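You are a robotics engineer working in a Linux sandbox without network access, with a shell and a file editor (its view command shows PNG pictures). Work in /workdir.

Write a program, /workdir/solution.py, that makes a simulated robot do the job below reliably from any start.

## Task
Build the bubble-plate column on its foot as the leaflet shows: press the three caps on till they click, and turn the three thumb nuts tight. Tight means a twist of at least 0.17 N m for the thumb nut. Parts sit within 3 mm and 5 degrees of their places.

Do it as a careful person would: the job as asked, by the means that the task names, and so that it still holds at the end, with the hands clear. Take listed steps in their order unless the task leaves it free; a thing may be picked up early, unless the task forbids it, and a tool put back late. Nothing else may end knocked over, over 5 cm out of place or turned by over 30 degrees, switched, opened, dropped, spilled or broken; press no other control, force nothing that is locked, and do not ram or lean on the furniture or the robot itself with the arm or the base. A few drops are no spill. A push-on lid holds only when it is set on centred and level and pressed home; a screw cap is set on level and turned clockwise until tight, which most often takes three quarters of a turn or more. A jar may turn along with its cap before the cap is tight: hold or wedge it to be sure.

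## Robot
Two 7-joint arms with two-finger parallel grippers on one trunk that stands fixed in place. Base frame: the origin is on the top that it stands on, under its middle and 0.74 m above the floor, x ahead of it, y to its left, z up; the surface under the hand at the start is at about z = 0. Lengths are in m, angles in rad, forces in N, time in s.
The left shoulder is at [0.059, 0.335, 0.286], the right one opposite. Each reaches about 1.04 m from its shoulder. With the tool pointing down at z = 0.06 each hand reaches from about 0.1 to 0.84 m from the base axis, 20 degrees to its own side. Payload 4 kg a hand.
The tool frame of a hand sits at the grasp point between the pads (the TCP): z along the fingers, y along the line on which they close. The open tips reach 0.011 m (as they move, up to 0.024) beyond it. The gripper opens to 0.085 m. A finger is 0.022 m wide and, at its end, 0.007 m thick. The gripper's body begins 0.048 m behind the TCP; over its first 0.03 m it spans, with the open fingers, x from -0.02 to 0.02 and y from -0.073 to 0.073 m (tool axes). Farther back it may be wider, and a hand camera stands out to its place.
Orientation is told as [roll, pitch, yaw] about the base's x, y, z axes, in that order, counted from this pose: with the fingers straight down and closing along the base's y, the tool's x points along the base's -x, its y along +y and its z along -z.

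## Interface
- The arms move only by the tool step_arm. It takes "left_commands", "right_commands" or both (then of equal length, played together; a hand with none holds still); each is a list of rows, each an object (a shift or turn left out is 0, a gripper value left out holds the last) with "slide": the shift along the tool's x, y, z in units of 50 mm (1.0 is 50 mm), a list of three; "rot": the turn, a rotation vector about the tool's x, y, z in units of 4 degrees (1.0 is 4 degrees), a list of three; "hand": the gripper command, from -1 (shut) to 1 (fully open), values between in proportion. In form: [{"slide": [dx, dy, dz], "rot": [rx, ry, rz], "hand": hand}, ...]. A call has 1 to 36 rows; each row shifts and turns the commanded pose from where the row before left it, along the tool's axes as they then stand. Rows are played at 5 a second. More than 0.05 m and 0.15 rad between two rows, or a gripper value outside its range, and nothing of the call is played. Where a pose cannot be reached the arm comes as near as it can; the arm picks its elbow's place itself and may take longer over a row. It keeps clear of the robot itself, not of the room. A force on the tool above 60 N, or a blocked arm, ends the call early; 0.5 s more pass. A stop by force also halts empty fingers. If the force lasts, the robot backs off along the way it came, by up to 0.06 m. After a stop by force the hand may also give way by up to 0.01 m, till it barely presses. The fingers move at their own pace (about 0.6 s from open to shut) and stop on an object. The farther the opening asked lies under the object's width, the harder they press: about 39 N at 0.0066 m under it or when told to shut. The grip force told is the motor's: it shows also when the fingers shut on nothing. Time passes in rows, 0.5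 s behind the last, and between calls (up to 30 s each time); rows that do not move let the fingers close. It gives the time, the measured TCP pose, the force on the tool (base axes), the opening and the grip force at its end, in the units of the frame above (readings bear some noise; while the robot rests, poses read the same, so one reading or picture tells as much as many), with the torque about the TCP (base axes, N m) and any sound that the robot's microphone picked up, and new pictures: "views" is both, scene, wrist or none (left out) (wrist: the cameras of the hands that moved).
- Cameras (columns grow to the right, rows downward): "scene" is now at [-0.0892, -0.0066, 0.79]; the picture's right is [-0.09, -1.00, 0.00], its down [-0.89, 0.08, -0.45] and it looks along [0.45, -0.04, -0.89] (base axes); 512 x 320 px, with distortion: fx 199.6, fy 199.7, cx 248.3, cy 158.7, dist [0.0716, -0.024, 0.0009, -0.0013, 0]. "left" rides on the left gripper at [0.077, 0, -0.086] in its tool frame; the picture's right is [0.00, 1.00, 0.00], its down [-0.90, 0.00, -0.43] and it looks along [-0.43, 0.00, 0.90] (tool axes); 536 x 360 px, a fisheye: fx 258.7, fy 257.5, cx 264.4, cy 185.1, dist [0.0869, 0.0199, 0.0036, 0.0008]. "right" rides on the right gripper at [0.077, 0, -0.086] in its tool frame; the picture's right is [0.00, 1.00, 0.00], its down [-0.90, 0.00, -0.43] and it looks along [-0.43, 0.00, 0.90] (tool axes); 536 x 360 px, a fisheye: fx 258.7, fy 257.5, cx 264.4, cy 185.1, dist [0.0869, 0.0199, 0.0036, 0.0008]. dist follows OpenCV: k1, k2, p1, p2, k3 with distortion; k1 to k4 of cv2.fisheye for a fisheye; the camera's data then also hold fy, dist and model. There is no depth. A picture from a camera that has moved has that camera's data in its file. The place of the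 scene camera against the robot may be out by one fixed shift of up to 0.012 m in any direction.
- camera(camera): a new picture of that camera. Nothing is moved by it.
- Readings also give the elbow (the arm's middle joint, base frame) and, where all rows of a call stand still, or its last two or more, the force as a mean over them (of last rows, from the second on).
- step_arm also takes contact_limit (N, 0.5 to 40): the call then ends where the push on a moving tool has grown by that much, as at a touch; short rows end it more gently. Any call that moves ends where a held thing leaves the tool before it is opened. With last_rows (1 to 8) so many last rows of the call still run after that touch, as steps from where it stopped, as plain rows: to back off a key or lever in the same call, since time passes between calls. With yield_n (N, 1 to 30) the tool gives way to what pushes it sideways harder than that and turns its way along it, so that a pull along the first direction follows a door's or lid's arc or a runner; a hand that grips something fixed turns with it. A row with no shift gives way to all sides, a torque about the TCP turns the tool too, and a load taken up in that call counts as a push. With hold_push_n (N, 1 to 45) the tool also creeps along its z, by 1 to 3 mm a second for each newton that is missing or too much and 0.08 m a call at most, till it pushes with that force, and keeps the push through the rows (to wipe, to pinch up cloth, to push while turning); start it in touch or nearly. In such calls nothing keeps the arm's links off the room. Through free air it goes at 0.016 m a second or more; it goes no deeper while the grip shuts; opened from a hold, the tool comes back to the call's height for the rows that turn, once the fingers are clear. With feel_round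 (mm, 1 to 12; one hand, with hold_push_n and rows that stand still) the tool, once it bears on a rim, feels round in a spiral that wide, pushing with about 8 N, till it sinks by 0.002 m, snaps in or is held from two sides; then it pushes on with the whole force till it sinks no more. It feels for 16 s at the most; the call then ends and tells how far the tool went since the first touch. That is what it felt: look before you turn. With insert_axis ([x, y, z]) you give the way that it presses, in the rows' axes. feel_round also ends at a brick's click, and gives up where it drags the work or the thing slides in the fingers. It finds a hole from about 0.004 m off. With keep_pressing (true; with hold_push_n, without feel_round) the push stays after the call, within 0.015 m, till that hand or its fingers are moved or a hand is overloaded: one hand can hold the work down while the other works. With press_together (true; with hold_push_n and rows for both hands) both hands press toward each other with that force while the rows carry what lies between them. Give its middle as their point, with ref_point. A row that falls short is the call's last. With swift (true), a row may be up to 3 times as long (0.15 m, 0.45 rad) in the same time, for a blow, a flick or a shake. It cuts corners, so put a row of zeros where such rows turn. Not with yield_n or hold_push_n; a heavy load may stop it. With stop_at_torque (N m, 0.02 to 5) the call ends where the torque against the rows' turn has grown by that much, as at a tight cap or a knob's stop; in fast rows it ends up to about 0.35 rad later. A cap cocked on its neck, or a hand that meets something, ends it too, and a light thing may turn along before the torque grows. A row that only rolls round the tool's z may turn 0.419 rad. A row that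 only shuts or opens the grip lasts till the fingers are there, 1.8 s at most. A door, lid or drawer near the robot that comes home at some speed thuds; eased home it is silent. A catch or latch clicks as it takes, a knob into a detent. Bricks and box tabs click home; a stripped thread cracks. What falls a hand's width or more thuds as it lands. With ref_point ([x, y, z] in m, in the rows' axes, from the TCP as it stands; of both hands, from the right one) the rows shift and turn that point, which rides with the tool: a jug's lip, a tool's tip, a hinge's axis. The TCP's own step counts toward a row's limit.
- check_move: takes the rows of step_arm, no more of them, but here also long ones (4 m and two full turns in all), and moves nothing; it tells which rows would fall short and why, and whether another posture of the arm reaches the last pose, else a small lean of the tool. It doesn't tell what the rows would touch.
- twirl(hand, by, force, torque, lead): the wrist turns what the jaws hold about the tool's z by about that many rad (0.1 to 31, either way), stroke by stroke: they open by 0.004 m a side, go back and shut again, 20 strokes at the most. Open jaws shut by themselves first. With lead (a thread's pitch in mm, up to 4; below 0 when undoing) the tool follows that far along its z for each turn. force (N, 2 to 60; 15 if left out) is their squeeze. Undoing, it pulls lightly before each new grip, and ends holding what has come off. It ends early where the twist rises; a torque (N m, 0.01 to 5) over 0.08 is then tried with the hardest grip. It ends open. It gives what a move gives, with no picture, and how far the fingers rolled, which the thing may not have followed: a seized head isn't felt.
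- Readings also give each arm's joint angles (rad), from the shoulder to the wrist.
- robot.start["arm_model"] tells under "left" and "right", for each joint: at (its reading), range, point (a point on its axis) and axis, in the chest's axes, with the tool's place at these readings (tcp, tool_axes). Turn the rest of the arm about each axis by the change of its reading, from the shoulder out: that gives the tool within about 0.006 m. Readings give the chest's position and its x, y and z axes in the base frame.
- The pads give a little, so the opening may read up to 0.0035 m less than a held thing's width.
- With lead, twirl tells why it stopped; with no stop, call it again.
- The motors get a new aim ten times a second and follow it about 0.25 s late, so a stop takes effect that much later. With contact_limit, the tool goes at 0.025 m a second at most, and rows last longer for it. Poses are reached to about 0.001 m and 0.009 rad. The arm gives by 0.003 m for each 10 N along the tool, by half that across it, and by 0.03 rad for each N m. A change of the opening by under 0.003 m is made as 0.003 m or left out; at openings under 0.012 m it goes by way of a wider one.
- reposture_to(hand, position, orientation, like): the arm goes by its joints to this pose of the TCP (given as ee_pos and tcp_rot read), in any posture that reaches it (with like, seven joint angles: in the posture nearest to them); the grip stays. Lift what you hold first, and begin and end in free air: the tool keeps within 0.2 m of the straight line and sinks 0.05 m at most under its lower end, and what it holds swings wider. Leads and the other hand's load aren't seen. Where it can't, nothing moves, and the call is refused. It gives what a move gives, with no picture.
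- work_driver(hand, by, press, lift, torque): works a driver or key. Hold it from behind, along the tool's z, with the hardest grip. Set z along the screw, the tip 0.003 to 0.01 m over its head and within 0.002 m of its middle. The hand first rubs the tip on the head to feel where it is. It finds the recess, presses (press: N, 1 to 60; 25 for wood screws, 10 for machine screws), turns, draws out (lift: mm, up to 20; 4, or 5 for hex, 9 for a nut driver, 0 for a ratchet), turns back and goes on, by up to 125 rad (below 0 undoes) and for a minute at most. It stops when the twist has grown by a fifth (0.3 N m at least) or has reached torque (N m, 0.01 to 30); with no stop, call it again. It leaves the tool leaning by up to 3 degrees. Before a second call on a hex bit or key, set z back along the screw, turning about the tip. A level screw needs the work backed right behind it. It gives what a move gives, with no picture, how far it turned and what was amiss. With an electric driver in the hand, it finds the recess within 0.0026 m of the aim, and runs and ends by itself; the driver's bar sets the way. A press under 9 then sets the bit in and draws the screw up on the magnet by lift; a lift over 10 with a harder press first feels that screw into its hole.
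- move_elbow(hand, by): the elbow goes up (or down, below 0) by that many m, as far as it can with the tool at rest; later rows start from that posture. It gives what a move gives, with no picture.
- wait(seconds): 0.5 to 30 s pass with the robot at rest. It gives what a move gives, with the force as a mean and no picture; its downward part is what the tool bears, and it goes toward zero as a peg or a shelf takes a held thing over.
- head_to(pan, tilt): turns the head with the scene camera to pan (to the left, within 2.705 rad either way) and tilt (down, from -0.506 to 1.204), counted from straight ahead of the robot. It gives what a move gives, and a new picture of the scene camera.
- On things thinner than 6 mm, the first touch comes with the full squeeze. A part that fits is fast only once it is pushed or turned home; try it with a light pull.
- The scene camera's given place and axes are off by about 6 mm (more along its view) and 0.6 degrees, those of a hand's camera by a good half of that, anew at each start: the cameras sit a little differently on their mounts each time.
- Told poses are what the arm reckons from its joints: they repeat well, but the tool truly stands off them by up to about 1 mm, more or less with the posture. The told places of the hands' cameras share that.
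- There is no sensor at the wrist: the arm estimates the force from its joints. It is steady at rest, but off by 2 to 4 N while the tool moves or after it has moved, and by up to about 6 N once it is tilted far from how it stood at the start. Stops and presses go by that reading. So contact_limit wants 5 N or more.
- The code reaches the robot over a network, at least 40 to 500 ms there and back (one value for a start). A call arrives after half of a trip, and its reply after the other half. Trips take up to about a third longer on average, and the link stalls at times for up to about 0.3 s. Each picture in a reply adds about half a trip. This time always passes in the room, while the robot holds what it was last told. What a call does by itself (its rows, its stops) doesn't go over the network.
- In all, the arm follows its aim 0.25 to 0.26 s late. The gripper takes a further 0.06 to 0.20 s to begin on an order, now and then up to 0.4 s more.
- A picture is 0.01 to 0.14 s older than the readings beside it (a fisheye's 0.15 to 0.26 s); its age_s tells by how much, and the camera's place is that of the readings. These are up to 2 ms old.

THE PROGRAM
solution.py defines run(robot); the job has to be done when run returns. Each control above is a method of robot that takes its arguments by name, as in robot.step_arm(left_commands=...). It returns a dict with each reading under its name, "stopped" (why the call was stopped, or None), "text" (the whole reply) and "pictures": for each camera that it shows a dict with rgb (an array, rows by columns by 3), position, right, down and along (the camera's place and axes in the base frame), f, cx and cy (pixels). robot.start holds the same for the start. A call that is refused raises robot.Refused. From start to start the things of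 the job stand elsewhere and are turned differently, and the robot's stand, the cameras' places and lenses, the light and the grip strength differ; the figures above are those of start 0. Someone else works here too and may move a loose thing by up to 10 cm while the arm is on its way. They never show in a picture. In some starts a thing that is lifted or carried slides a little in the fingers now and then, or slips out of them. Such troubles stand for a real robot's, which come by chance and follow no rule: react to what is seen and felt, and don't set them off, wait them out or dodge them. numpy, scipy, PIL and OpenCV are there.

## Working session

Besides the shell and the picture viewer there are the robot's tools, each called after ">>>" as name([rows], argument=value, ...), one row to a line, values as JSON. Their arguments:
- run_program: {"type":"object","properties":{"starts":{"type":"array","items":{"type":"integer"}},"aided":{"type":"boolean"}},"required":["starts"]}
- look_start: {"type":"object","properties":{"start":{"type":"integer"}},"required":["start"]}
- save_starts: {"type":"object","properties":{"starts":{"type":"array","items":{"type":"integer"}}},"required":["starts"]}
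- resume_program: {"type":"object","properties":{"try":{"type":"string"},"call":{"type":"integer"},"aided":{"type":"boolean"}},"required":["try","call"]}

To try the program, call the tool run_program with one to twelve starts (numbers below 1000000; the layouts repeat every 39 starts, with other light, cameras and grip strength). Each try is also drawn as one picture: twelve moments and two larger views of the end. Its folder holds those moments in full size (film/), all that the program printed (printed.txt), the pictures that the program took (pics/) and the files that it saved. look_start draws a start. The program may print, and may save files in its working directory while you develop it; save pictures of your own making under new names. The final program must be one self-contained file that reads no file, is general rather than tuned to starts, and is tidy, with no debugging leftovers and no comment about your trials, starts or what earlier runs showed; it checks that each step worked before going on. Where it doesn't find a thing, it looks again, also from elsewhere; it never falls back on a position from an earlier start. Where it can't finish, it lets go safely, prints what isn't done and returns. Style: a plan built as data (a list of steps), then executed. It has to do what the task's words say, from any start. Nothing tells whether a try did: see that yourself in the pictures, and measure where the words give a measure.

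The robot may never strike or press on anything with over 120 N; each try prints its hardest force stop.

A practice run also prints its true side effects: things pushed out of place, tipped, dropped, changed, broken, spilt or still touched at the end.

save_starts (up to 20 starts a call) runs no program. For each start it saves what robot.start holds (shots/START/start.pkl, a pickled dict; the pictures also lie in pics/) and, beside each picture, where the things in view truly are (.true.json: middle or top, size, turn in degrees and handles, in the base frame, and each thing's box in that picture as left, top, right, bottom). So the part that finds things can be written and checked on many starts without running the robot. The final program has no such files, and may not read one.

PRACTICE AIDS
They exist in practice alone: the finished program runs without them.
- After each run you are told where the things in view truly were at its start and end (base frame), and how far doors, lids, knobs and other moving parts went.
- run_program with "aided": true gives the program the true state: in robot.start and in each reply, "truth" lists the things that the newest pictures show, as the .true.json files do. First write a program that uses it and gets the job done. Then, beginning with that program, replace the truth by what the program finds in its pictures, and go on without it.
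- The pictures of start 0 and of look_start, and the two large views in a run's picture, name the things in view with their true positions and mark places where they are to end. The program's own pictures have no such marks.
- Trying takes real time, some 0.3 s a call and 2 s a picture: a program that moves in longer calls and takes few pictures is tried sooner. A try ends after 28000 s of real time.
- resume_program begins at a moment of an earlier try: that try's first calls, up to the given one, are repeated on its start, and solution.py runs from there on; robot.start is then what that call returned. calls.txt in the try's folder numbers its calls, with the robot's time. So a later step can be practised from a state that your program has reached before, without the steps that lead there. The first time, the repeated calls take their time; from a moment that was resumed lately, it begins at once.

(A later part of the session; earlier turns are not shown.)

```bash
cd /workdir; cat src/c_view.py src/d_shapes.py
```

```text
# ---------------------------------------------------------------- pictures

class View:
    """A picture with its camera. A hand's picture also knows the tool's pose and the fingers' opening."""

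    def __init__(self, picture, arm=None, tool=None, width=None):
        self.lens, self.arm, self.tool, self.width = picture, arm, tool, width
        self.rgb = picture["rgb"].astype(np.float32)
        self.size = np.array(self.rgb.shape[1::-1])

    def camera(self, fix=None):
        if self.arm is None:
            return pose(self.lens["position"], np.array([self.lens[axis] for axis in ("right", "down", "along")]).T)
        fix = self.arm.camera_fix if fix is None else fix
        return self.tool @ CAMERA_MOUNT @ pose(fix[:3], rot(fix[3:6]))

    @property
    def eye(self):
        return self.camera()[:3, 3]

    def project(self, points, fix=None):
        lens, k = self.lens, self.lens["dist"]
        local = apply(inverse(self.camera(fix)), points)
        across = np.hypot(local[..., 0], local[..., 1]) + 1e-12
        angle = np.arctan2(across, local[..., 2])
        if lens["model"] == "fisheye":
            radius = angle * np.polyval([k[3], k[2], k[1], k[0], 1], angle ** 2)
        else:
            slope = np.tan(np.minimum(angle, 1.05))
            radius = slope * np.polyval([k[1], k[0], 1], slope ** 2)
        focal, centre = np.array([lens["f"], lens["fy"]]), np.array([lens["cx"], lens["cy"]])
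        if self.arm is not None:
            fix = self.arm.camera_fix if fix is None else fix
            focal, centre = focal * (1 + fix[6]), centre + fix[7:9]
        return local[..., :2] * (radius / across)[..., None] * focal + centre

    def within(self, pixels):
        return ((pixels > 2) & (pixels < self.size - 3)).all(-1)

    def shows(self, points, pixels):
        """Which of the points are in the picture and not behind the hand."""
        seen = self.within(pixels)
        back = inverse(self.tool)
        eye = apply(back, self.eye)
        low = seen & (pixels[..., 1] > 175)
        fingers = grown(hand_boxes(round(self.width, 3))[:-5], 0.8 * MM)
        seen[low] = ~behind_boxes(eye, apply(back, points[low]) - eye, fingers)
        return seen

    @cached_property
    def tensor(self):
        smooth = cv2.GaussianBlur(self.rgb, (0, 0), 0.7)
        dx, dy = (cv2.Sobel(smooth, cv2.CV_32F, *order, scale=0.125) for order in ((1, 0), (0, 1)))
        return (dx * dx).sum(2), (dx * dy).sum(2), (dy * dy).sum(2)

    @cached_property
    def noise(self):
        """The steepness that the picture's grain alone makes."""
        xx, _, yy = self.tensor
        return 2.0 * np.sqrt(np.percentile(xx + yy, 40))

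    @cached_property
    def grain(self):
        """For each pixel, the direction across its edge at the double angle; short where there is no edge."""
        xx, xy, yy = self.tensor
        return np.dstack([xx - yy, 2 * xy]) / (cv2.dilate(xx + yy, np.ones((3, 3))) + self.noise ** 2)[..., None]

    @cached_property
    def tint(self):
        """For each pixel, how much warmer and how much greener than the blue mat it is. Shade hardly changes this."""
        logs = np.log(cv2.GaussianBlur(self.rgb, (0, 0), 0.8) + 6)
        warm = logs[..., 0] - logs[..., 2]
        tint = np.dstack([warm, logs[..., 1] - logs[..., 0] + 0.6 * warm])
        lit = tint[self.rgb.sum(2) > 120]
        mat = np.median(lit[lit[:, 0] <= np.percentile(lit[:, 0], 15)], axis=0)
        for _ in range(4):
            mat = np.median(lit[np.linalg.norm(lit - mat, axis=1) < 0.1], axis=0)
        return tint - mat


def sample(image, pixels, order=cv2.INTER_LINEAR):
    """The image's values at a grid of pixels."""
    return cv2.remap(image, pixels.astype(np.float32), None, order, borderMode=cv2.BORDER_REPLICATE)


def ground(low, high, pitch, z=0.0):
    """A level grid of points, indexed by row (y) and column (x)."""
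    x, y = np.meshgrid(*(np.arange(a, b, pitch) for a, b in zip(low[:2], high[:2])))
    return np.dstack([x, y, np.full_like(x, z)])


@dataclass
class Table:
    """The mat. Its frame lies in the middle of the edge along the wall, with x pointing into the wall."""
    frame: np.ndarray
    depth: float
    length: float

    def to_wall(self, points):
        return -apply(inverse(self.frame), points)[..., 0]

    def margin(self, points):
        """How far the points lie inside the mat's edges."""
        x, y, _ = np.moveaxis(apply(inverse(self.frame), points), -1, 0)
        return np.minimum(np.minimum(-x, x + self.depth), self.length / 2 - np.abs(y))


def find_table(view):
    """The mat is the large blue area; the wall is the wood beyond one of its long edges."""
    points = ground((-1.0, -1.3), (1.6, 1.3), 0.01)
    pixels = view.project(points)
    seen, warm = view.within(pixels), sample(view.tint, pixels)[..., 0]
    blue = ndimage.binary_opening(seen & (warm < 0.16) & (sample(view.rgb, pixels).sum(2) > 120), iterations=3)
    labels, count = ndimage.label(blue)
    areas = np.bincount(labels.ravel())[1:]
    if count == 0 or areas.max() < 2000:
        return None
    mat = np.isin(labels, 1 + np.flatnonzero(areas > 0.1 * areas.max()))
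    centre, (length, depth), angle = cv2.minAreaRect(points[mat][:, :2].astype(np.float32))
    if length < depth:
        length, depth, angle = depth, length, angle + 90

    def warmth(table):
        beyond = seen & (table.to_wall(points) < -0.03) & (table.margin(points) > -0.25)
        return np.median(warm[beyond]) if beyond.any() else 0.0

    return max((Table(pose([*centre, 0]) @ spin((angle + side) * DEG) @ pose([depth / 2, 0, 0]), depth, length)
                for side in (90, -90)), key=warmth)


# ---------------------------------------------------------------- the things

class Shape:
    """A thing's form in millimetres, standing on z = 0.

    tubes: (x, y, inner radius, outer radius, bottom, top);
    rims: (x, y, radius, height, 1 if it shows only from above, -1 if only from below, else 0);
    panels: (middle, half of one side, half of the other). It looks the same again after a turn by the period.
    """

    def __init__(self, name, colour, tubes=(), rims=(), panels=(), period=0.0, pitch=3 * MM):
        self.name, self.colour, self.period = name, colour, period
        self.tubes = np.reshape(tubes, (-1, 6)) * MM
        self.rims = np.reshape(rims, (-1, 5)) * MM
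        self.panels = np.reshape(panels, (-1, 3, 3)) * MM
        self.skin = self.surface(pitch)
        self.height = self.skin[:, 2].max()
        self.radius = np.hypot(*self.skin[:, :2].T).max()
        self.middle = np.array([0, 0, self.height / 2])

    def surface(self, pitch):
        def span(low, high):
            return np.linspace(low, high, int(np.ceil((high - low) / pitch)) + 1)

        points = []
        for x, y, inner, outer, bottom, top in self.tubes:
            rings = [(outer, z) for z in span(bottom, top)] + [(r, top) for r in span(inner, outer)[:-1]]
            points += [circle([x, y, z], r, pitch)[0] for r, z in rings]
        for middle, u, v in self.panels:
            a, b = np.meshgrid(*(span(-length, length) / length for length in np.linalg.norm([u, v], axis=1)))
            points.append(middle + a.reshape(-1, 1) * u + b.reshape(-1, 1) * v)
        return np.vstack(points)

    def edges(self, eye, pitch):
        """Points and directions of the lines that an eye at this place can expect to see."""
        curves = [circle([x, y, z], radius, pitch) for x, y, radius, z, face in self.rims if face * (eye[2] - z) >= 0]
        for x, y, _, outer, bottom, top in self.tubes:
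            distance = np.hypot(eye[0] - x, eye[1] - y)
            if top - bottom > 8 * MM and distance > 1.5 * outer:
                for side in (1, -1):
                    foot = polar(outer, np.arctan2(eye[1] - y, eye[0] - x) + side * np.arccos(outer / distance))
                    curves.append(segment(foot + [x, y, bottom], foot + [x, y, top], pitch))
        for middle, u, v in self.panels:
            if np.cross(u, v) @ (eye - middle) > 0:
                for a, b in ((u, v), (-u, v), (v, u), (-v, u)):
                    curves.append(segment(middle + a - b, middle + a + b, pitch))
        curves.append((np.zeros((0, 3)), np.zeros((0, 3))))
        return np.vstack([curve[0] for curve in curves]), np.vstack([curve[1] for curve in curves])

    def hides(self, points, eye):
        """Which of the points lie behind this form."""
        hidden = np.zeros(len(points), bool)
        rays, skin = eye - points + 1e-9, 0.2 * MM
        for x, y, inner, outer, bottom, top in self.tubes if self.colour != "clear" else ():
            a, b = (bottom + skin - points[:, 2]) / rays[:, 2], (top - skin - points[:, 2]) / rays[:, 2]
            enter, leave = np.maximum(np.minimum(a, b), 0), np.minimum(np.maximum(a, b), 1)
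            start, way = points[:, :2] - [x, y], rays[:, :2]
            nearest = np.minimum(np.maximum(-(start * way).sum(1) / (way * way).sum(1), enter), leave)
            radii = [np.hypot(*(start + share[:, None] * way).T) for share in (nearest, enter, leave)]
            hidden |= (enter < leave) & (radii[0] < outer - skin) & (np.maximum(*radii[1:]) > inner + skin)
        for middle, u, v in self.panels:
            normal = unit(np.cross(u, v))
            share = (middle - points) @ normal / (rays @ normal)
            met = points + share[:, None] * rays - middle
            hidden |= (share > 0.003) & (share < 1) & (np.abs(met @ u) < u @ u) & (np.abs(met @ v) < v @ v)
        return hidden


def circle(centre, radius, pitch):
    angles = np.linspace(0, TURN, max(10, int(TURN * radius / pitch)), endpoint=False)
    cos, sin, zero = np.cos(angles), np.sin(angles), 0 * angles
    return centre + radius * np.c_[cos, sin, zero], np.c_[-sin, cos, zero]


def segment(start, end, pitch):
    shares = np.linspace(0, 1, max(3, int(np.linalg.norm(end - start) / pitch)) + 2)[1:-1, None]
    return start + shares * (end - start), np.tile(unit(end - start), (len(shares), 1))


def thrice(radius, first, *rest):
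    return [(*polar(radius, first + i * TURN / 3)[:2], *rest) for i in range(3)]


def centred(*rows):
    return [(0, 0, *row) for row in rows]


ROD_CIRCLE, RISER_CIRCLE = 54.0, 20.5
RING_RIMS = centred((33.75, 48, 1), (62.6, 48, 1))
RING = Shape("ring", "steel", centred((33.75, 62.6, 41.5, 48)), RING_RIMS)
FOOT = Shape("foot", "steel",
             centred((33.75, 62.6, 41.5, 48), (33.75, 38, 8, 41.5)) + thrice(ROD_CIRCLE, 0, 0, 2.9, 48, 135),
             RING_RIMS, [[(0, 0, 8), (69.5, 0, 0), (0, 69.5, 0)]], TURN)
PLATE = Shape("plate", "copper",
              centred((6.7, 63, 0, 2.5), (31.8, 33.3, 2.5, 7.5)) + thrice(RISER_CIRCLE, 60 * DEG, 3.5, 4.3, 2.5, 18.5),
              centred((63, 2.5, 1), (6.7, 2.5, 1), (31.8, 7.5, 1), (63, 0, -1), (6.7, 0, -1))
              + thrice(ROD_CIRCLE, 0, 3.7, 2.5, 1) + thrice(ROD_CIRCLE, 0, 3.7, 0, -1)
              + thrice(RISER_CIRCLE, 60 * DEG, 3.5, 18.5, 1), period=TURN / 3)
PIPE = Shape("pipe", "copper", centred((5.3, 6.2, 0, 48), (6.2, 8.5, 18, 21)),
             centred((5.3, 48, 1), (6.2, 48, 0), (8.5, 21, 1), (8.5, 18, -1), (6.2, 0, 0), (5.3, 0, -1)))
CAP = Shape("cap", "copper", centred((0, 9.6, 0, 18), (0, 8.2, 18, 21)),
            centred((8.5, 21.2, 0), (9.6, 0, 0), (8.8, -0.7, -1), (7.2, -0.7, -1), (5.6, -0.7, -1)))
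GLASS = Shape("glass", "clear", centred((34, 37.5, 0, 70)),
              centred((34, 70, 1), (37.5, 70, 0), (37.5, 0, 0), (34, 0, -1)))
GASKET = Shape("gasket", "red", centred((30.2, 40, 7, 10), (30.2, 33, 0, 7)),
               centred((40, 10, 1), (30.2, 10, 1), (30.2, 0, 0), (40, 7, -1), (33, 0, -1)))
FLANGE = Shape("flange", "brass", centred((16, 63, 0, 4), (16, 17.5, 4, 36)),
               centred((63, 4, 1), (16, 36, 1), (17.5, 36, 0), (63, 0, -1), (16, 0, -1))
               + thrice(ROD_CIRCLE, 0, 3.6, 4, 1) + thrice(ROD_CIRCLE, 0, 3.6, 0, -1), period=TURN / 3)
NUT = Shape("nut", "brass", centred((2.8, 11.7, 6, 16), (2.8, 6, 0, 6)),
            centred((11.65, 16, 1), (2.75, 16, 1), (11.7, 6, 0), (6, 0, 0), (2.8, 0, -1)))
PARTS = {PLATE: 1, FLANGE: 1, GASKET: 1, GLASS: 1, NUT: 3, CAP: 3, PIPE: 1}
LEAFLET = Shape("leaflet", "paper", panels=[[(0, 0, 132), (96, 0, 132), (0, 210, 0)]], period=TURN, pitch=8 * MM)
TRUNK = Shape("trunk", "steel", [(0, 0, 0, 50, 0, 85), (-5, 0, 19, 19, 85, 760), (60, 330, 0, 47, 0, 290),
                                 (60, -330, 0, 47, 0, 290)],
              panels=[[(-22, 0, z), (98, 0, 0), (0, 27, 0)] for z in (85, 98, 111)], pitch=8 * MM)


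@dataclass(eq=False)
class Thing:
    shape: Shape
    pose: np.ndarray
    support: float = 0.0

    @property
    def middle(self):
        return apply(self.pose, self.shape.middle)

    @property
    def skin(self):
        return apply(self.pose, self.shape.skin)

    def hides(self, points, eye):
        back = inverse(self.pose)
        return self.shape.hides(apply(back, points), apply(back, eye))


# ---------------------------------------------------------------- fitting forms to pictures

def outline(thing, view, others=(), spacing=2.0):
    """The thing's edges that the view shows: points in the thing's own axes, their pixels and their normals there."""
    eye = view.eye
    pitch = spacing * np.linalg.norm(eye - thing.middle) / view.lens["f"]
    local, tangents = thing.shape.edges(apply(inverse(thing.pose), eye), pitch)
    points = apply(thing.pose, local)
    pixels = view.project(points)
    seen = view.shows(points, pixels)
    for screen in (thing, *others):
        seen[seen] = ~screen.hides(points[seen], eye)
    along = unit(view.project(apply(thing.pose, local[seen] + 1e-5 * tangents[seen])) - pixels[seen])
    return local[seen], pixels[seen], along[:, ::-1] * [1, -1]


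def scan(thing, views, shifts, others=()):
    """How well the pictures' edges agree with the thing's, for each of these shifts of it."""
    total, count = np.zeros(len(shifts)), 0
    for view in views:
        local, _, normals = outline(thing, view, others, 3.0)
        if len(local) > 3:
            local, normals = local[::len(local) // 80 + 1], normals[::len(local) // 80 + 1]
            doubled = np.c_[normals[:, 0] ** 2 - normals[:, 1] ** 2, 2 * normals.prod(1)]
            total += (sample(view.grain, view.project(apply(thing.pose, local) + shifts[:, None])) * doubled).sum((1, 2))
            count += len(local)
    return total / max(count, 1)


def nearest_edges(view, pixels, normals, reach):
    """How far along its normal each pixel is from the best edge within reach, and whether there is one."""
    steps = np.arange(-reach - 2, reach + 2.1, 0.25)
    line = pixels[:, None] + normals[:, None] * steps[:, None]
    aside = (normals[:, ::-1] * [0.8, -0.8])[:, None]
    profile = sum(sample(view.rgb, line + side * aside, cv2.INTER_CUBIC) for side in (-1, 0, 1)) / 3
    slope = 4 * np.linalg.norm(ndimage.gaussian_filter1d(profile, 2.4, axis=1, order=1), axis=2)
    before, at, after = slope[:, :-2], slope[:, 1:-1], slope[:, 2:]
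    steps = steps[1:-1]
    merit = (at > before) & (at >= after) & (np.abs(steps) <= reach) & (at > view.noise)
    merit = merit * np.sqrt(at) * np.exp(-0.7 * (steps / reach) ** 2)
    best = np.arange(len(pixels)), merit.argmax(1)
    bend = np.minimum(before[best] - 2 * at[best] + after[best], -1e-6)
    return steps[best[1]] + np.clip(0.125 * (before[best] - after[best]) / bend, -0.2, 0.2), merit[best] > 0


def refine(thing, views, leeway, others=(), reaches=(4, 2.5, 1.5, 1.5), axes=None, arm=None):
    """Moves a thing till its edges lie on the pictures', within a leeway of three shifts and three turns.

    With an arm, that arm's camera is calibrated too. The result's support is the share of its edges that were found.
    """
    frame = pose(thing.middle, axes)
    leeway = np.r_[leeway, CAMERA_LEEWAY if arm else []]
    free = np.flatnonzero(leeway)
    state = np.r_[np.zeros(6), arm.camera_fix if arm else []]

    def placed(x):
        return frame @ pose(x[:3], rot(x[3:6])) @ inverse(frame) @ thing.pose

    def misses(x):
        return np.concatenate([((view.project(apply(placed(x), local), x[6:] if arm else None) - found) * normals).sum(1)
                               for view, local, found, normals in matches])

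    for reach in reaches:
        matches, expected = [], 0
        for view in views:
            local, pixels, normals = outline(Thing(thing.shape, placed(state)), view, others)
            if len(local):
                offsets, found = nearest_edges(view, pixels, normals, reach)
                matches.append((view, local[found], (pixels + normals * offsets[:, None])[found], normals[found]))
                expected += len(local)
        if sum(len(match[1]) for match in matches) < 8:
            return Thing(thing.shape, thing.pose)
        miss = misses(state)
        slopes = np.array([misses(state + 1e-6 * np.eye(len(state))[i]) - miss for i in free]).T / 1e-6
        step, prior = np.zeros(len(free)), leeway[free] ** -2.0
        for scale in reach * np.array([0.5, 0.4, 0.3, 0.25, 0.25, 0.25]):
            weights = EDGE_WEIGHT / (1 + ((miss + slopes @ step) / scale) ** 2)
            step = -np.linalg.solve(slopes.T @ (slopes * weights[:, None]) + np.diag(prior),
                                    slopes.T @ (weights * miss) + prior * state[free])
        state[free] += step
        if arm:
            arm.camera_fix = state[6:].copy()
    return Thing(thing.shape, placed(state), np.exp(-(misses(state) / 0.7) ** 2).sum() / expected)


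CAMERA_LEEWAY = [4 * MM] * 3 + [0.6 * DEG] * 3 + [0.01, 2.0, 2.0]
EDGE_WEIGHT = 1.0
```

```bash
cd /workdir; cat src/e_find.py src/f_room.py
```

```text
# ---------------------------------------------------------------- finding things

SURE, LIKELY = 0.42, 0.25
GLARE = 250
LEVELS = (0.0, 6 * MM, 18 * MM)
TILTS = {PIPE: [94 * DEG], CAP: [90 * DEG], NUT: [90 * DEG, 46 * DEG]}
GREEN_TO_WARM = {"copper": 0.065, "brass": 0.245, "red": -0.15}
RESTING = np.array([20 * MM, 20 * MM, 0.7 * MM, 0.5 * DEG, 0.5 * DEG, 0])
LEANING = np.array([20 * MM, 20 * MM, 10 * MM, 10 * DEG, 10 * DEG, 0])
TURNING = np.array([0, 0, 0, 0, 0, 10 * DEG])


def likeness(tint, colour):
    """From 0 to 1, how well these tints go with that material."""
    warm, green = tint[..., 0], tint[..., 1]
    if colour == "clear":
        return np.clip((green - 0.1 * warm) / 0.02, 0, 1) * np.clip((0.35 - warm) / 0.1, 0, 1)
    ratio = green / np.maximum(warm, 0.1)
    return np.clip((warm - 0.15) / 0.25, 0, 1) / (1 + ((ratio - GREEN_TO_WARM[colour]) / 0.09) ** 4)


class Chart:
    """A part of the mat from above: the mean tint that the views show on a level just over it."""
    PITCH, COARSE, LEVEL = 2 * MM, 4, 12 * MM

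    def __init__(self, views, table, low, high, screens=()):
        nodes = ground(low, high, self.PITCH * self.COARSE, self.LEVEL)
        self.points = self.spread(nodes)
        total, count = np.zeros(self.points.shape[:2] + (2,), np.float32), 0
        self.least = np.full(self.points.shape[:2], np.inf, np.float32)
        for view in views:
            pixels = view.project(nodes)
            seen = view.shows(nodes, pixels)
            for screen in screens:
                seen[seen] = ~screen.hides(nodes[seen], view.eye)
            seen, tint = self.spread(seen) > 0.99, sample(view.tint, self.spread(pixels))
            total, count = total + tint * seen[..., None], count + seen
            self.least = np.where(seen, np.minimum(self.least, tint[..., 0]), self.least)
        self.known = (count >= 2) & (table.margin(self.points) > 0.035)
        self.tint = (total / np.maximum(count, 1)[..., None] * self.known[..., None]).astype(np.float32)
        self.solid = self.known & (self.least > 0.1) & (self.tint[..., 0] > 0.22)
        self.open = self.known.copy()

    def spread(self, coarse):
        return cv2.resize(coarse.astype(np.float32), None, fx=self.COARSE, fy=self.COARSE)

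    def cells(self, points):
        """The row and the column of each point, and whether it is on the chart."""
        cells = np.round((points - self.points[2, 2])[:, 1::-1] / self.PITCH).astype(int) + 2
        return cells, ((cells >= 0) & (cells < self.known.shape)).all(1)

    def knows(self, points):
        cells, on = self.cells(points)
        on[on] = self.known[tuple(cells[on].T)]
        return on

    def footprint(self, points, margin):
        cells, on = self.cells(points)
        empty = np.ones(self.known.shape, np.uint8)
        empty[tuple(cells[on].T)] = 0
        return cv2.distanceTransform(empty, cv2.DIST_L2, 5) * self.PITCH <= margin

    def explain(self, thing, margin=6 * MM):
        self.open &= ~self.footprint(np.vstack([thing.skin, thing.middle]), margin)

    def stencil(self, feature, inside, outside):
        kernel = (inside / inside.sum() - outside / outside.sum()).astype(np.float32)
        return cv2.filter2D(feature.astype(np.float32), -1, kernel, borderType=cv2.BORDER_CONSTANT)

    def offsets(self, reach):
        steps = np.arange(-int(reach / self.PITCH), int(reach / self.PITCH) + 1) * self.PITCH
        return np.meshgrid(steps, steps)

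    def seeds(self, shape, count):
        """The places that look most like a round patch of this shape's colour and size."""
        outer = shape.rims[:, 2].max()
        radius = np.hypot(*self.offsets(outer + 0.016))
        inside = (radius < outer) & (radius > (0.7 * outer if shape is GASKET else -1))
        response = self.stencil(likeness(self.tint, shape.colour) * self.open, inside, radius > outer + 0.008)
        peaks = (response == ndimage.maximum_filter(response, int(outer / self.PITCH))) & (response > 0.12) & self.known
        return self.points[peaks][np.argsort(-response[peaks])[:count]] * [1, 1, 0]

    def blobs(self, depth=1.5 * PITCH):
        """The places of each patch that is not mat and that no known thing explains, from this deep within it."""
        solid = self.solid & self.open
        solid = solid if depth < 0.02 else ndimage.binary_fill_holes(solid)
        deep = cv2.distanceTransform(solid.astype(np.uint8), cv2.DIST_L2, 5) * self.PITCH >= depth
        labels, count = ndimage.label(ndimage.binary_dilation(deep))
        blobs = [self.points[labels == label] * [1, 1, 0] for label in range(1, count + 1)]
        return [blob for blob in blobs if len(blob) >= 7]


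def find_leaflet(chart, table):
    """The leaflet stands by the wall: its lower edge is the one long straight border of the mat there."""
    x, y = chart.offsets(0.24)
    near_wall, best = table.to_wall(chart.points) < 0.36, (0.3, None)
    for yaw in yaw_of(table.frame) + np.arange(-30, 31, 1.5) * DEG:
        back, aside = x * np.cos(yaw) + y * np.sin(yaw), np.abs(y * np.cos(yaw) - x * np.sin(yaw))
        inside = (back > 0) & (back < 0.03) & (aside < 0.207)
        response = chart.stencil(chart.solid, inside, (back > -0.025) & (back < 0.03) & (aside < 0.235) & ~inside)
        cell = np.unravel_index((response * near_wall).argmax(), response.shape)
        if response[cell] > best[0]:
            best = response[cell], Thing(LEAFLET, pose(chart.points[cell] * [1, 1, 0]) @ spin(yaw) @ pose([0.092, 0, 0]))
    return best[1]


def best_views(views, point, count=6, others=()):
    def shows(view):
        return view.shows(point[None], view.project(point[None]))[0] and not any(
            thing.hides(point[None], view.eye)[0] for thing in others)

    return sorted(filter(shows, views), key=lambda view: ((view.eye - point) ** 2).sum() / abs(view.eye - point)[2])[:count]


def disc(radius, pitch):
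    shifts = ground((-radius, -radius), (radius + 1e-6, radius + 1e-6), pitch).reshape(-1, 3)
    return shifts[np.hypot(*shifts[:, :2].T) <= radius]


def slid(thing, views, shifts, others=()):
    """The thing after the best of these shifts, with that shift's score as its support."""
    scores = scan(thing, views, shifts, others)
    return Thing(thing.shape, shifted(thing.pose, shifts[scores.argmax()]), scores.max())


def turned(thing, views, others=()):
    """The thing after the turn about its own axis that suits the views best."""
    poses = [thing.pose @ spin(angle) for angle in np.arange(0, thing.shape.period, 2.5 * DEG)]
    return Thing(thing.shape, max(poses, key=lambda T: scan(Thing(thing.shape, T), views, np.zeros((1, 3)), others)[0]))


def credit(thing, views, others=()):
    """The thing's support, marked down where the views show another colour on it."""
    points = apply(thing.pose, 0.9 * thing.shape.skin[::len(thing.shape.skin) // 150 + 1] + 0.1 * thing.shape.middle)
    tints = []
    for view in views:
        pixels = view.project(points)
        seen = view.shows(points, pixels) & (sample(view.rgb, pixels[None])[0].max(1) < GLARE)
        for other in others:
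            seen[seen] = ~other.hides(points[seen], view.eye)
        tints.append(sample(view.tint, pixels[None])[0][seen])
    tints = np.vstack([np.zeros((0, 2)), *tints])
    return thing.support * (0.3 + 0.7 * (likeness(np.median(tints, axis=0), thing.shape.colour) if len(tints) else 0.5))


def resting(shape, spot, level=0.0, tilt=0.0, yaw=0.0):
    """A shape that rests on this level with its middle over the spot, its top tilted toward the yaw."""
    rotation = spin(yaw) @ pose(rotation=rot([0, tilt, 0]))
    skin = apply(rotation, shape.skin)
    return Thing(shape, shifted(rotation, [*(spot - apply(rotation, shape.middle))[:2], level - skin[:, 2].min()]))


def at_other_levels(thing):
    """A small upright part as it would stand on the mat, in the plate's rest or on that rest's rim."""
    small = thing.shape.radius < 0.02 and tilt_of(thing.pose) < 10 * DEG
    rises = [level - thing.pose[2, 3] for level in LEVELS if small]
    return [Thing(thing.shape, shifted(thing.pose, rise * UP)) for rise in rises if abs(rise) > 3 * MM]


def fitted(guesses, views, shifts, others):
    """The best of these guesses after sliding, turning and refining them."""
    found = []
    for thing in sorted((slid(guess, views, shifts, others) for guess in guesses), key=lambda thing: -thing.support)[:3]:
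        leeway = leeway_of(thing)
        thing = refine(thing, views, leeway, others, (5, 3, 2, 1.5) if thing.shape.radius > 0.02 else (2, 1.5, 1.5))
        found.append(thing)
    thing = max(found, key=lambda thing: thing.support)
    if thing.shape.period:
        thing = refine(turned(thing, views[:3], others), views, leeway_of(thing) + TURNING, others, (2.5, 1.5))
    return Thing(thing.shape, thing.pose, credit(thing, views, others))


def leeway_of(thing):
    if thing.shape.radius > 0.05:
        return LEANING
    return RESTING if abs(thing.pose[2, 2]) > 0.98 else RESTING * [1, 1, 3, 10, 10, 1] + TURNING


def around(spot, things):
    return [thing for thing in things if apart(thing.pose, spot) < thing.shape.radius + 0.11 and thing.shape is not TRUNK]


def find_foot(chart, views):
    """Places where the foot's ring may be, the likeliest first."""
    found = []
    for blob in chart.blobs(0.046):
        spot = blob.mean(0)
        rings = [slid(Thing(RING, pose(spot)), [view], blob - spot) for view in best_views(views, spot + 0.048 * UP, 3)]
        found += [Thing(RING, ring.pose, ring.support + np.mean([other.support * (apart(other.pose, ring.pose) < 0.012)
                                                                 for other in rings])) for ring in rings]
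    found.sort(key=lambda ring: -ring.support)
    note("    foot", *(f"{np.round(t.pose[:2, 3] / MM)} {t.support:.2f}" for t in found[:5]))  #D
    return [ring for i, ring in enumerate(found) if all(apart(ring.pose, better.pose) > 0.03 for better in found[:i])]


def calibrate(arm, foot, views, leeway):
    """Fits the arm's camera and the foot together; the views are from all round, which tells the two apart."""
    equations = [[[1 / leeway, 0, 0, 0, 0], [0, 1 / leeway, 0, 0, 0], [0, 0, 250, 0, 0], [0, 0, 0, 250, 0]]]
    for view in views:
        ring = slid(Thing(RING, foot.pose), [view], disc(0.018, MM))
        seen_off = np.c_[np.eye(2), -view.camera()[:2, :2], (ring.pose - foot.pose)[:2, 3]]
        equations.append(seen_off * 500 * (ring.support > 0.3))
    equations = np.vstack(equations)
    shift = np.linalg.lstsq(equations[:, :4], equations[:, 4])[0]
    arm.camera_fix = arm.camera_fix + np.r_[shift[2:], np.zeros(7)]
    foot = Thing(foot.shape, shifted(foot.pose, [*shift[:2], 0]))
    leeway = np.array([leeway, leeway, 0, 0, 0, 2 * DEG])
    if foot.shape is RING:
        foot = refine(foot, views, leeway, reaches=(6, 4, 2.5), arm=arm)
        foot = turned(Thing(FOOT, foot.pose), views[:3])
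    return refine(foot, views, leeway, reaches=(4, 2.5, 1.5, 1.5), arm=arm)


def find_large(shape, chart, views, things):
    found = []
    for seed in chart.seeds(shape, 3):
        others = around(seed, things)
        guesses = [resting(shape, seed, level) for level in ((0, 0.009, 0.018) if shape is PLATE else (0,))]
        if shape is PLATE:
            guesses += [Thing(shape, pose(seed + 0.016 * UP, rot(polar(13 * DEG, k * TURN / 8)))) for k in range(8)]
        found.append(fitted(guesses, best_views(views, seed + shape.height * UP, 6, others), disc(0.018, 1.5 * MM), others))
        note("    large", shape.name, tell(found[-1].pose), round(found[-1].support, 2))  #D
        if found[-1].support > SURE:
            break
    return found


def find_lying(shape, tilt, spot, level, views, shifts, others):
    """A part that has toppled, its two ends told apart by a closer try each way."""
    def best(spot, yaws, shifts):
        return fitted([resting(shape, spot, level, tilt, yaw) for yaw in yaws], views, shifts, others)

    rough = best(spot, np.arange(0, TURN, 10 * DEG), shifts)
    yaw = np.arctan2(rough.pose[1, 2], rough.pose[0, 2])
    return max((best(rough.middle, end + np.array([-5, 0, 5]) * DEG, disc(5 * MM, MM)) for end in (yaw, yaw + np.pi)),
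               key=lambda thing: thing.support)


def find_small(shapes, blob, views, things, levels=(0.0,), any_way_up=False):
    """Each of these shapes as it would best fit into the blob."""
    spot = blob.mean(0)
    others = around(spot, things)
    near = best_views(views, spot + (max(levels) + 0.025) * UP, 6, others)
    shifts = (blob[:, None] - spot + [[0, 0, 0], [MM, MM, 0]]).reshape(-1, 3)
    found = [fitted([resting(shape, spot, level) for level in levels], near, shifts, others) for shape in shapes]
    for shape in shapes if any_way_up else ():
        found.append(fitted([resting(shape, spot, levels[0], np.pi)], near, shifts, others))
        found += [find_lying(shape, tilt, spot, levels[0], near[:4], shifts[::2], others) for tilt in TILTS[shape]]
    note("    blob", np.round(spot[:2] / MM), len(blob), *(f"{t.shape.name}/{tilt_of(t.pose) / DEG:.0f}/{t.pose[2, 3] / MM:.0f} {t.support:.2f}" for t in found))  #D
    return found


# ---------------------------------------------------------------- moving about

class Room:
    """What one arm must keep clear of just now: points with a radius each, the wall and the table."""
    AMPLE = 0.03

    def __init__(self, arm, table, points, other):
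        self.arm, self.table = arm, table
        self.points = np.vstack([points, other[0]])
        self.radii = np.r_[np.zeros(len(points)), other[1]]
        self.tall = (self.points[:, 2] > 0.1) & (np.hypot(*(self.points - arm.shoulder)[:, :2].T) > 0.06)

    @cached_property
    def tree(self):
        return cKDTree(self.points[self.radii == 0])

    def gap(self, T, width):
        """The least room round the hand and the arm at this pose, up to ample."""
        local = apply(inverse(T), self.points)
        near = (np.abs(local - [0.02, 0, -0.165]) < (self.radii + self.AMPLE)[:, None] + [0.08, 0.075, 0.195]).all(1)
        corners, links = apply(T, hand_corners(width)), self.arm.links(*self.arm.joints(T))
        return min((gaps(local[near], hand_boxes(width)) - self.radii[near]).min(initial=self.AMPLE),
                   (cdist(links, self.points[self.tall]) - self.radii[self.tall]).min() - LINK_RADIUS - 0.01,
                   self.table.to_wall(corners).min() - 0.025,
                   self.table.to_wall(links).min() - LINK_RADIUS - 0.025)

    def free(self, T, width, load=None):
        """The same, counting the table top and what the hand holds."""
        least = min(self.gap(T, width), lowest(T, width))
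        if load is not None:
            skin = apply(T @ load.pose, load.shape.skin[::len(load.shape.skin) // 300 + 1])
            least = min(least, skin[:, 2].min(), self.tree.query(skin, distance_upper_bound=self.AMPLE)[0].min())
        return least

    def clear_of(self, T, way, width):
        """The nearest pose along this way that is clear of everything, and higher than a loose part can be."""
        load = self.arm.load
        for distance in np.arange(0, 0.25, 0.005):
            out = shifted(T, distance * way)
            height = min(lowest(out, width), apply(out, load.skin)[:, 2].min() if load else 1)
            if self.arm.strain(shifted(out, 0.005 * way), TURN) > 1.02 or (
                    height > 0.085 and self.free(out, width, load) > 0.016):
                break
        return out

    def easiest(self, poses, width):
        """The best of these tool poses for fingers round a part that wide: its cost, the pose and their opening."""
        def effort(T):
            if slant_cost(T) == np.inf or min(lowest(T, width), lowest(T, spread)) < 0.8 * MM or self.arm.shuns(T):
                return np.inf
            strain = max(self.arm.strain(P) for P in (T, shifted(T, 0.11 * UP), shifted(T, -0.09 * T[:3, 2])))
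            return strain ** 6 + slant_cost(T) if strain < 0.99 else np.inf

        def crowding(T, opening, backs):
            least = self.AMPLE
            for back in backs:
                least = min(least, self.gap(shifted(T, -back * T[:3, 2]), opening))
                if least < 0.7 * MM:
                    return np.inf
            return 2 * max(0, 1 - least / (7 * MM)) ** 2

        best, spread = (np.inf, None, None), round(min(width + 16 * MM, FULL_OPEN), 4)
        for cost, T in sorted(((effort(T), T) for T in poses), key=lambda choice: choice[0]):
            shut = crowding(T, width, (0,)) if cost < best[0] else np.inf
            for spare, price in ((16 * MM, 0.0), (7 * MM, 0.3)):
                if cost + shut + price < best[0]:
                    opening = round(min(width + spare, FULL_OPEN), 4)
                    total = cost + price + max(shut, crowding(T, opening, (0, 0.02, 0.045)))
                    best = (total, T, opening) if total < best[0] else best
        return best

    def route(self, goal, width):
        """Legs of a way to the goal: up, round the shoulder and down, no higher than it takes to keep clear."""
        arm = self.arm
        a, b = arm.present_posture(), arm.posture(goal)
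        wanted = min(0.022, *(self.free(T, width, arm.load) - 2 * MM for T in (arm.aim, goal)))
        best, most = None, min(wanted, 4 * MM)
        for detour, height in itertools.product(range(4), (0, 0.1, 0.14, 0.18, 0.22, 0.27, 0.32, 0.38)):
            up, over = arm.raised(a, height), arm.raised(b, height)
            clear = np.r_[0.4, (a[1] + b[1]) / 4, max(up[2], over[2])]
            between = [[], [np.r_[over[:3], up[3:]]], [np.r_[up[:3], over[3:]]],
                       [np.r_[clear, up[3:]], np.r_[clear, over[3:]]]][detour]
            stations = [a, up, *between, over, b]
            legs = [arm.sweep(p, q) for p, q in zip(stations, stations[1:]) if not np.allclose(p, q)] or [[goal]]
            least = wanted
            for T in itertools.chain(*legs):
                least = min(least, self.free(T, width, arm.load)) if arm.strain(T, TURN) < 1.04 else -1
                if least < most:
                    break
            else:
                best, most = legs, least
                if least >= wanted:
                    break
        return best

    def travel(self, goal, width=None):
        arm = self.arm
        legs = self.route(goal, max(arm.width, width or 0))
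        if legs is None:
            raise Trouble(f"there is no clear way for the {arm.name} arm")
        arm.parked = False
        for leg in legs:
            stopped = arm.follow(leg, 0.025 if arm.load else 0.04, width)
            if stopped:
                raise Trouble(f"the {arm.name} arm was {stopped}")
            arm.raise_elbow()
        arm.settle(goal)

    def look_pose(self, target, eye, yaw=None, period=TURN, haste=1.0):
        """The handiest tool pose that has the camera at the eye and the target in full view, with its cost."""
        arm, choices = self.arm, []
        heading, roll = np.arctan2(*(eye - arm.shoulder)[1::-1]), arm.present_posture()[3]
        for lean, turn in itertools.product(np.array([0, 15, -15, 30, -30, 45]) * DEG, np.arange(0, TURN, 15 * DEG)):
            R = rot(polar(lean, heading - 90 * DEG)) @ (spin(turn) @ DOWN)[:3, :3]
            T = pose(eye - R @ CAMERA_MOUNT[:3, 3], R)
            x, y, z = apply(inverse(T @ CAMERA_MOUNT), target)
            aside, down = np.arctan2(x, z), np.arctan2(y, z)
            if abs(aside) < 36 * DEG and -31 * DEG < down < 1 * DEG and arm.strain(T) < 0.95 and not arm.shuns(T):
                cost = 2 * abs(lean) + 3 * (down + 14 * DEG) ** 2 + aside ** 2 + arm.strain(T) ** 4
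                cost += 0.15 * haste * abs(arm.posture(T)[3] - roll) + (0 if yaw is None else abs(wrap(turn - yaw, period)))
                choices.append((cost, T))
        choices.sort(key=lambda choice: choice[0])
        return next(((cost, T) for cost, T in choices if self.free(T, FULL_OPEN) > 0.018), (np.inf, None))
```

```bash
cd /workdir; cat src/g_world.py
```

```text
# ---------------------------------------------------------------- what the robot knows

class World:
    def __init__(self, robot):
        self.robot = robot
        readings = dict(robot.start)
        self.arms = [Arm(robot, name, readings) for name in ("left", "right")]
        self.table = None
        self.fixtures = [Thing(TRUNK, pose())]
        self.column, self.loose = [], []
        self.clutter = np.zeros((0, 3))
        self.seated, self.tried, self.clicked = {}, set(), set()
        self.last_seen = {}

    def other(self, arm):
        return self.arms[arm is self.arms[0]]

    def room(self, arm, but=(), other=None):
        """The room for this arm; unless told where the other one is, it is taken to be parked."""
        things = [thing.skin for thing in self.fixtures + self.column + self.loose if thing not in but]
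        return Room(arm, self.table, np.vstack([self.clutter, *things]), other or self.other(arm).berth)

    def travel(self, arm, goal, width=None):
        self.park(self.other(arm))
        self.room(arm).travel(goal, width)

    def park(self, arm):
        """Takes the arm out to its own side, as far as the wall allows."""
        if arm.parked:
            return
        room = self.room(arm, other=self.other(arm).body())
        places = [arm.from_posture([0.29, arm.side * heading * DEG, 0.38, np.pi, 0, 0]) for heading in range(70, -40, -10)]
        room.travel(next((T for T in places if room.free(T, FULL_OPEN) > 0.02), places[-1]))
        arm.parked, arm.berth = True, arm.body()

    def look(self, arm, target, eye, **wishes):
        """A view of the target from the eye, or None if the arm cannot put its camera there."""
        self.park(self.other(arm))
        room = self.room(arm)
        _, T = room.look_pose(target, eye, **wishes)
        if T is None or room.route(T, FULL_OPEN) is None:
            return None
        room.travel(T, FULL_OPEN)
        return arm.picture()

    def look_round(self, target, height, arms=None, count=3):
        """Views of the target from several sides and from that high over it, by the arm that has it easiest."""
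        views = []
        for arm in sorted(arms or self.arms, key=lambda arm: (arm.foot is None, abs(apart(arm.shoulder, target) - 0.48))):
            heading = np.arctan2(*(target - arm.shoulder)[1::-1])
            rolls = np.linspace(70, 290, count)[::1 if arm.present_posture()[3] < np.pi else -1]
            for yaw in heading + rolls * DEG:
                eyes = (target + polar(-0.36 * height, yaw, height * higher) for higher in (1.0, 1.3, 1.7))
                views += itertools.islice(filter(None, (self.look(arm, target, eye, yaw=yaw) for eye in eyes)), 1)
            if len(views) >= 2:
                break
        return views

    def find_table(self):
        for pan, tilt in ((0, 1.05), (0.4, 1.15), (-0.4, 1.15)):
            self.table = find_table(View(self.robot.head_to(pan=pan, tilt=tilt)["pictures"]["scene"]))
            if self.table is not None:
                return
        raise Trouble("the mat is not to be seen")

    def survey(self, offset=0.0):
        """Views of the whole mat from above the leaflet's height, each by the arm that has it easier."""
        rows = np.linspace(0.48, -0.48, 9) + offset
        spots = [apply(self.table.frame, np.array([-back, row, 0]))
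                 for back, order in ((0.27, 1), (0.5, -1)) for row in rows[::order]]
        wishes = {"yaw": yaw_of(self.table.frame) + 90 * DEG, "period": TURN / 2}
        for arm in self.arms:
            self.park(arm)
        rooms = [self.room(arm) for arm in self.arms]
        chosen = [min(rooms, key=lambda room: room.look_pose(spot, spot + 0.405 * UP, haste=0, **wishes)[0]).arm
                  for spot in spots]
        views = [self.look(arm, spot, spot + 0.405 * UP, **wishes)
                 for arm in self.arms for spot, by in zip(spots, chosen) if by is arm]
        return [view for view in views if view is not None]

    def chart(self, views, spot=None, reach=0.0):
        corners = apply(self.table.frame, ground((-0.8, -0.6), (0.01, 0.61), 0.4).reshape(-1, 3))
        low, high = (corners.min(0), corners.max(0)) if spot is None else (spot - reach, spot + reach)
        chart = Chart(views, self.table, low, high, self.fixtures[1:])
        for thing in self.fixtures + self.column[:1]:
            chart.explain(thing, 0.008 if thing.shape is FOOT else 0.014)
        return chart

    def find_fixtures(self, views):
        leaflet = find_leaflet(self.chart(views), self.table)
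        if leaflet is None:
            raise Trouble("the leaflet is not to be seen")
        note("leaflet", tell(leaflet.pose))  #D
        self.fixtures.append(leaflet)

    def circle_foot(self, arm, foot):
        """Close views of the foot, with the hand turned differently for each."""
        heading = np.arctan2(*(foot.pose[:3, 3] - arm.shoulder)[1::-1])
        stations = [(45, 0.22, 0.25, 0), (100, 0.31, 0.1, 0.45), (150, 0.21, 0.3, -0.25),
                    (205, 0.21, 0.2, 0.25), (260, 0.31, 0.35, -0.45), (315, 0.22, 0.25, 0)]
        ring, views = foot.pose[:3, 3] + 0.048 * UP, []
        for roll, height, ahead, aside in stations[::1 if arm.present_posture()[3] < np.pi else -1]:
            yaw = heading + roll * DEG
            views.append(self.look(arm, ring, ring + height * apply(spin(yaw), np.array([-ahead, aside, 1])), yaw=yaw))
        return [view for view in views if view is not None]

    def find_foot(self, views):
        """Finds the foot, and calibrates each hand's camera on it."""
        for foot in find_foot(self.chart(views), views)[:3]:
            self.clutter = circle(foot.pose[:3, 3] + FOOT.height * UP, ROD_CIRCLE * MM, 5 * MM)[0]
            for arm in sorted(self.arms, key=lambda arm: abs(apart(arm.shoulder, foot.pose) - 0.48)):
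                close = self.circle_foot(arm, foot)
                far = best_views([view for view in views if view.arm is arm], foot.pose[:3, 3] + 0.048 * UP, 4)
                fit = calibrate(arm, foot, close + far, 1 * MM if self.column else 20 * MM)
                note("calibrated", arm.name, len(close), len(far), tell(fit.pose), round(fit.support, 2), np.round(arm.camera_fix * np.r_[[1e3] * 7, 1, 1], 1))  #D
                if fit.support < SURE:
                    arm.camera_fix = np.zeros(9)
                    if len(close) >= 3 and not self.column:
                        break
                elif len(close) >= 3:
                    arm.foot, foot = fit.pose, fit
                    self.column = [fit]
            if self.column:
                self.clutter = np.zeros((0, 3))
                return
        raise Trouble("the foot is not to be seen")

    def missing(self):
        known = self.column + self.loose + [arm.load for arm in self.arms if arm.load]
        return [shape for shape, count in PARTS.items() if sum(thing.shape is shape for thing in known) < count]

    def things(self, but=None):
        return [thing for thing in self.fixtures + self.column + self.loose if thing is not but]

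    def lose(self, thing):
        self.last_seen[thing.shape] = thing.middle * [1, 1, 0]
        self.loose = [other for other in self.loose if other is not thing]

    def admit(self, chart, found, least):
        """Takes the best of these finds for the parts that are missing; tells whether it took any."""
        before = len(self.loose)
        for thing in sorted(found, key=lambda thing: -thing.support):
            taken = any(np.linalg.norm(thing.middle - other.middle) < 0.018 for other in self.loose[before:])
            if thing.support > least and thing.shape in self.missing() and not taken:
                self.loose.append(thing)
                chart.explain(thing)
                note("  found", thing.shape.name, tell(thing.pose), round(thing.support, 2))  #D
        return len(self.loose) > before

    def update(self, views, spot=None, reach=0.0):
        """Brings what is known of the loose things up to date, on the whole mat or round a spot."""
        chart = self.chart(views, spot, reach)
        for thing in list(self.loose):
            if chart.knows(thing.middle[None])[0]:
                others = around(thing.middle, self.things(thing))
                again = fitted([thing, *at_other_levels(thing)], best_views(views, thing.middle + thing.shape.middle, 6, others), disc(4 * MM, MM), others)
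                note("  again", thing.shape.name, tell(again.pose), round(again.support, 2))  #D
                if again.support < LIKELY:
                    self.lose(thing)
                    continue
                thing.pose, thing.support = again.pose, again.support
            chart.explain(thing)
        for shape in self.missing():
            if shape.radius > 0.02:
                self.admit(chart, find_large(shape, chart, views, self.things()), LIKELY)
        for thorough in (False, True, True):
            shapes, found = [shape for shape in self.missing() if shape.radius < 0.02], []
            for blob in chart.blobs() if shapes else ():
                if len(blob) < 200:
                    found += find_small(shapes, blob, views, self.things(), any_way_up=thorough)
                elif thorough and len(blob) < 2500:
                    found += find_small(shapes, blob, views, self.things(), LEVELS)
            if thorough and shapes and len(self.column) == 1 and chart.knows(self.column[0].middle[None])[0]:
                found += find_small(shapes, self.column[0].pose[:3, 3] + disc(0.028, 2 * MM), views, self.things(), (0.008,))
            if not self.admit(chart, found, LIKELY if thorough else SURE) and thorough:
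                break
        self.map_clutter(chart, views)

    def map_clutter(self, chart, views):
        """Whatever else stands on the mat: each unexplained place is taken to be as tall as the views allow."""
        base = np.vstack([np.zeros((0, 3)), *chart.blobs()])[::2]
        stacks = [self.clutter[~chart.knows(self.clutter)], base + 0.018 * UP]
        for height in (0.03, 0.045, 0.06):
            for view in views if len(base) else ():
                points = base + height * UP
                pixels = view.project(points)
                base = base[~view.shows(points, pixels) | (sample(view.tint, pixels[None])[0, :, 0] > 0.1)]
                if len(base) == 0:
                    break
            stacks.append(base + height * UP)
        self.clutter = np.vstack(stacks)

    def take_stock(self):
        self.find_table()
        pickle.dump((self.table.frame, self.table.depth, self.table.length), open("table.pkl", "wb"))  #D
        views = self.survey()
        self.find_fixtures(views)
        self.find_foot(views)
        self.update(views)

    def inspect(self, spot, height=0.19, reach=0.11):
        """Looks closely at a spot on the mat and takes note of what is there."""
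        views = self.look_round(spot * [1, 1, 0] + 0.015 * UP, height)
        if views:
            self.update(views, spot, reach)
        return views

    def settle_way_up(self, thing, views):
        """A small part looks much the same whichever way up it is, so every way is tried on it."""
        if thing.shape in TILTS:
            patch, level = thing.middle * [1, 1, 0] + disc(8 * MM, 2 * MM), thing.skin[:, 2].min()
            fits = [fit for level in ((0.0, level) if level > 4 * MM else (0.0,))
                    for fit in find_small([thing.shape], patch, views, self.things(thing), (level,), True)]
            best = max(fits, key=lambda fit: fit.support)
            if best.support > thing.support + 0.02:
                thing.pose, thing.support = best.pose, best.support

    def locate(self, shape, near=None):
        """A loose part of this shape with close views of it. Looks again, ever more widely, if it is not in its place."""
        near = self.column[0].pose if near is None else near
        for offset in (None, None, 0.06, -0.03, 0.03):
            known = [thing for thing in self.loose if thing.shape is shape]
            if known:
                spot = max(known, key=lambda thing: min(thing.support, 0.5) - apart(thing.pose, near)).middle
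                views = self.inspect(spot, 0.175 + 0.3 * shape.height)
                found = [thing for thing in self.loose if thing.shape is shape and apart(thing.middle, spot) < 0.02]
                if found and views:
                    self.settle_way_up(found[0], views)
                    return found[0], views
            if shape in self.missing():
                if offset is None and shape in self.last_seen:
                    self.inspect(self.last_seen.pop(shape), 0.3, 0.2)
                else:
                    self.update(self.survey(offset or 0.0))
        raise Trouble(f"the {shape.name} is not to be found")
```

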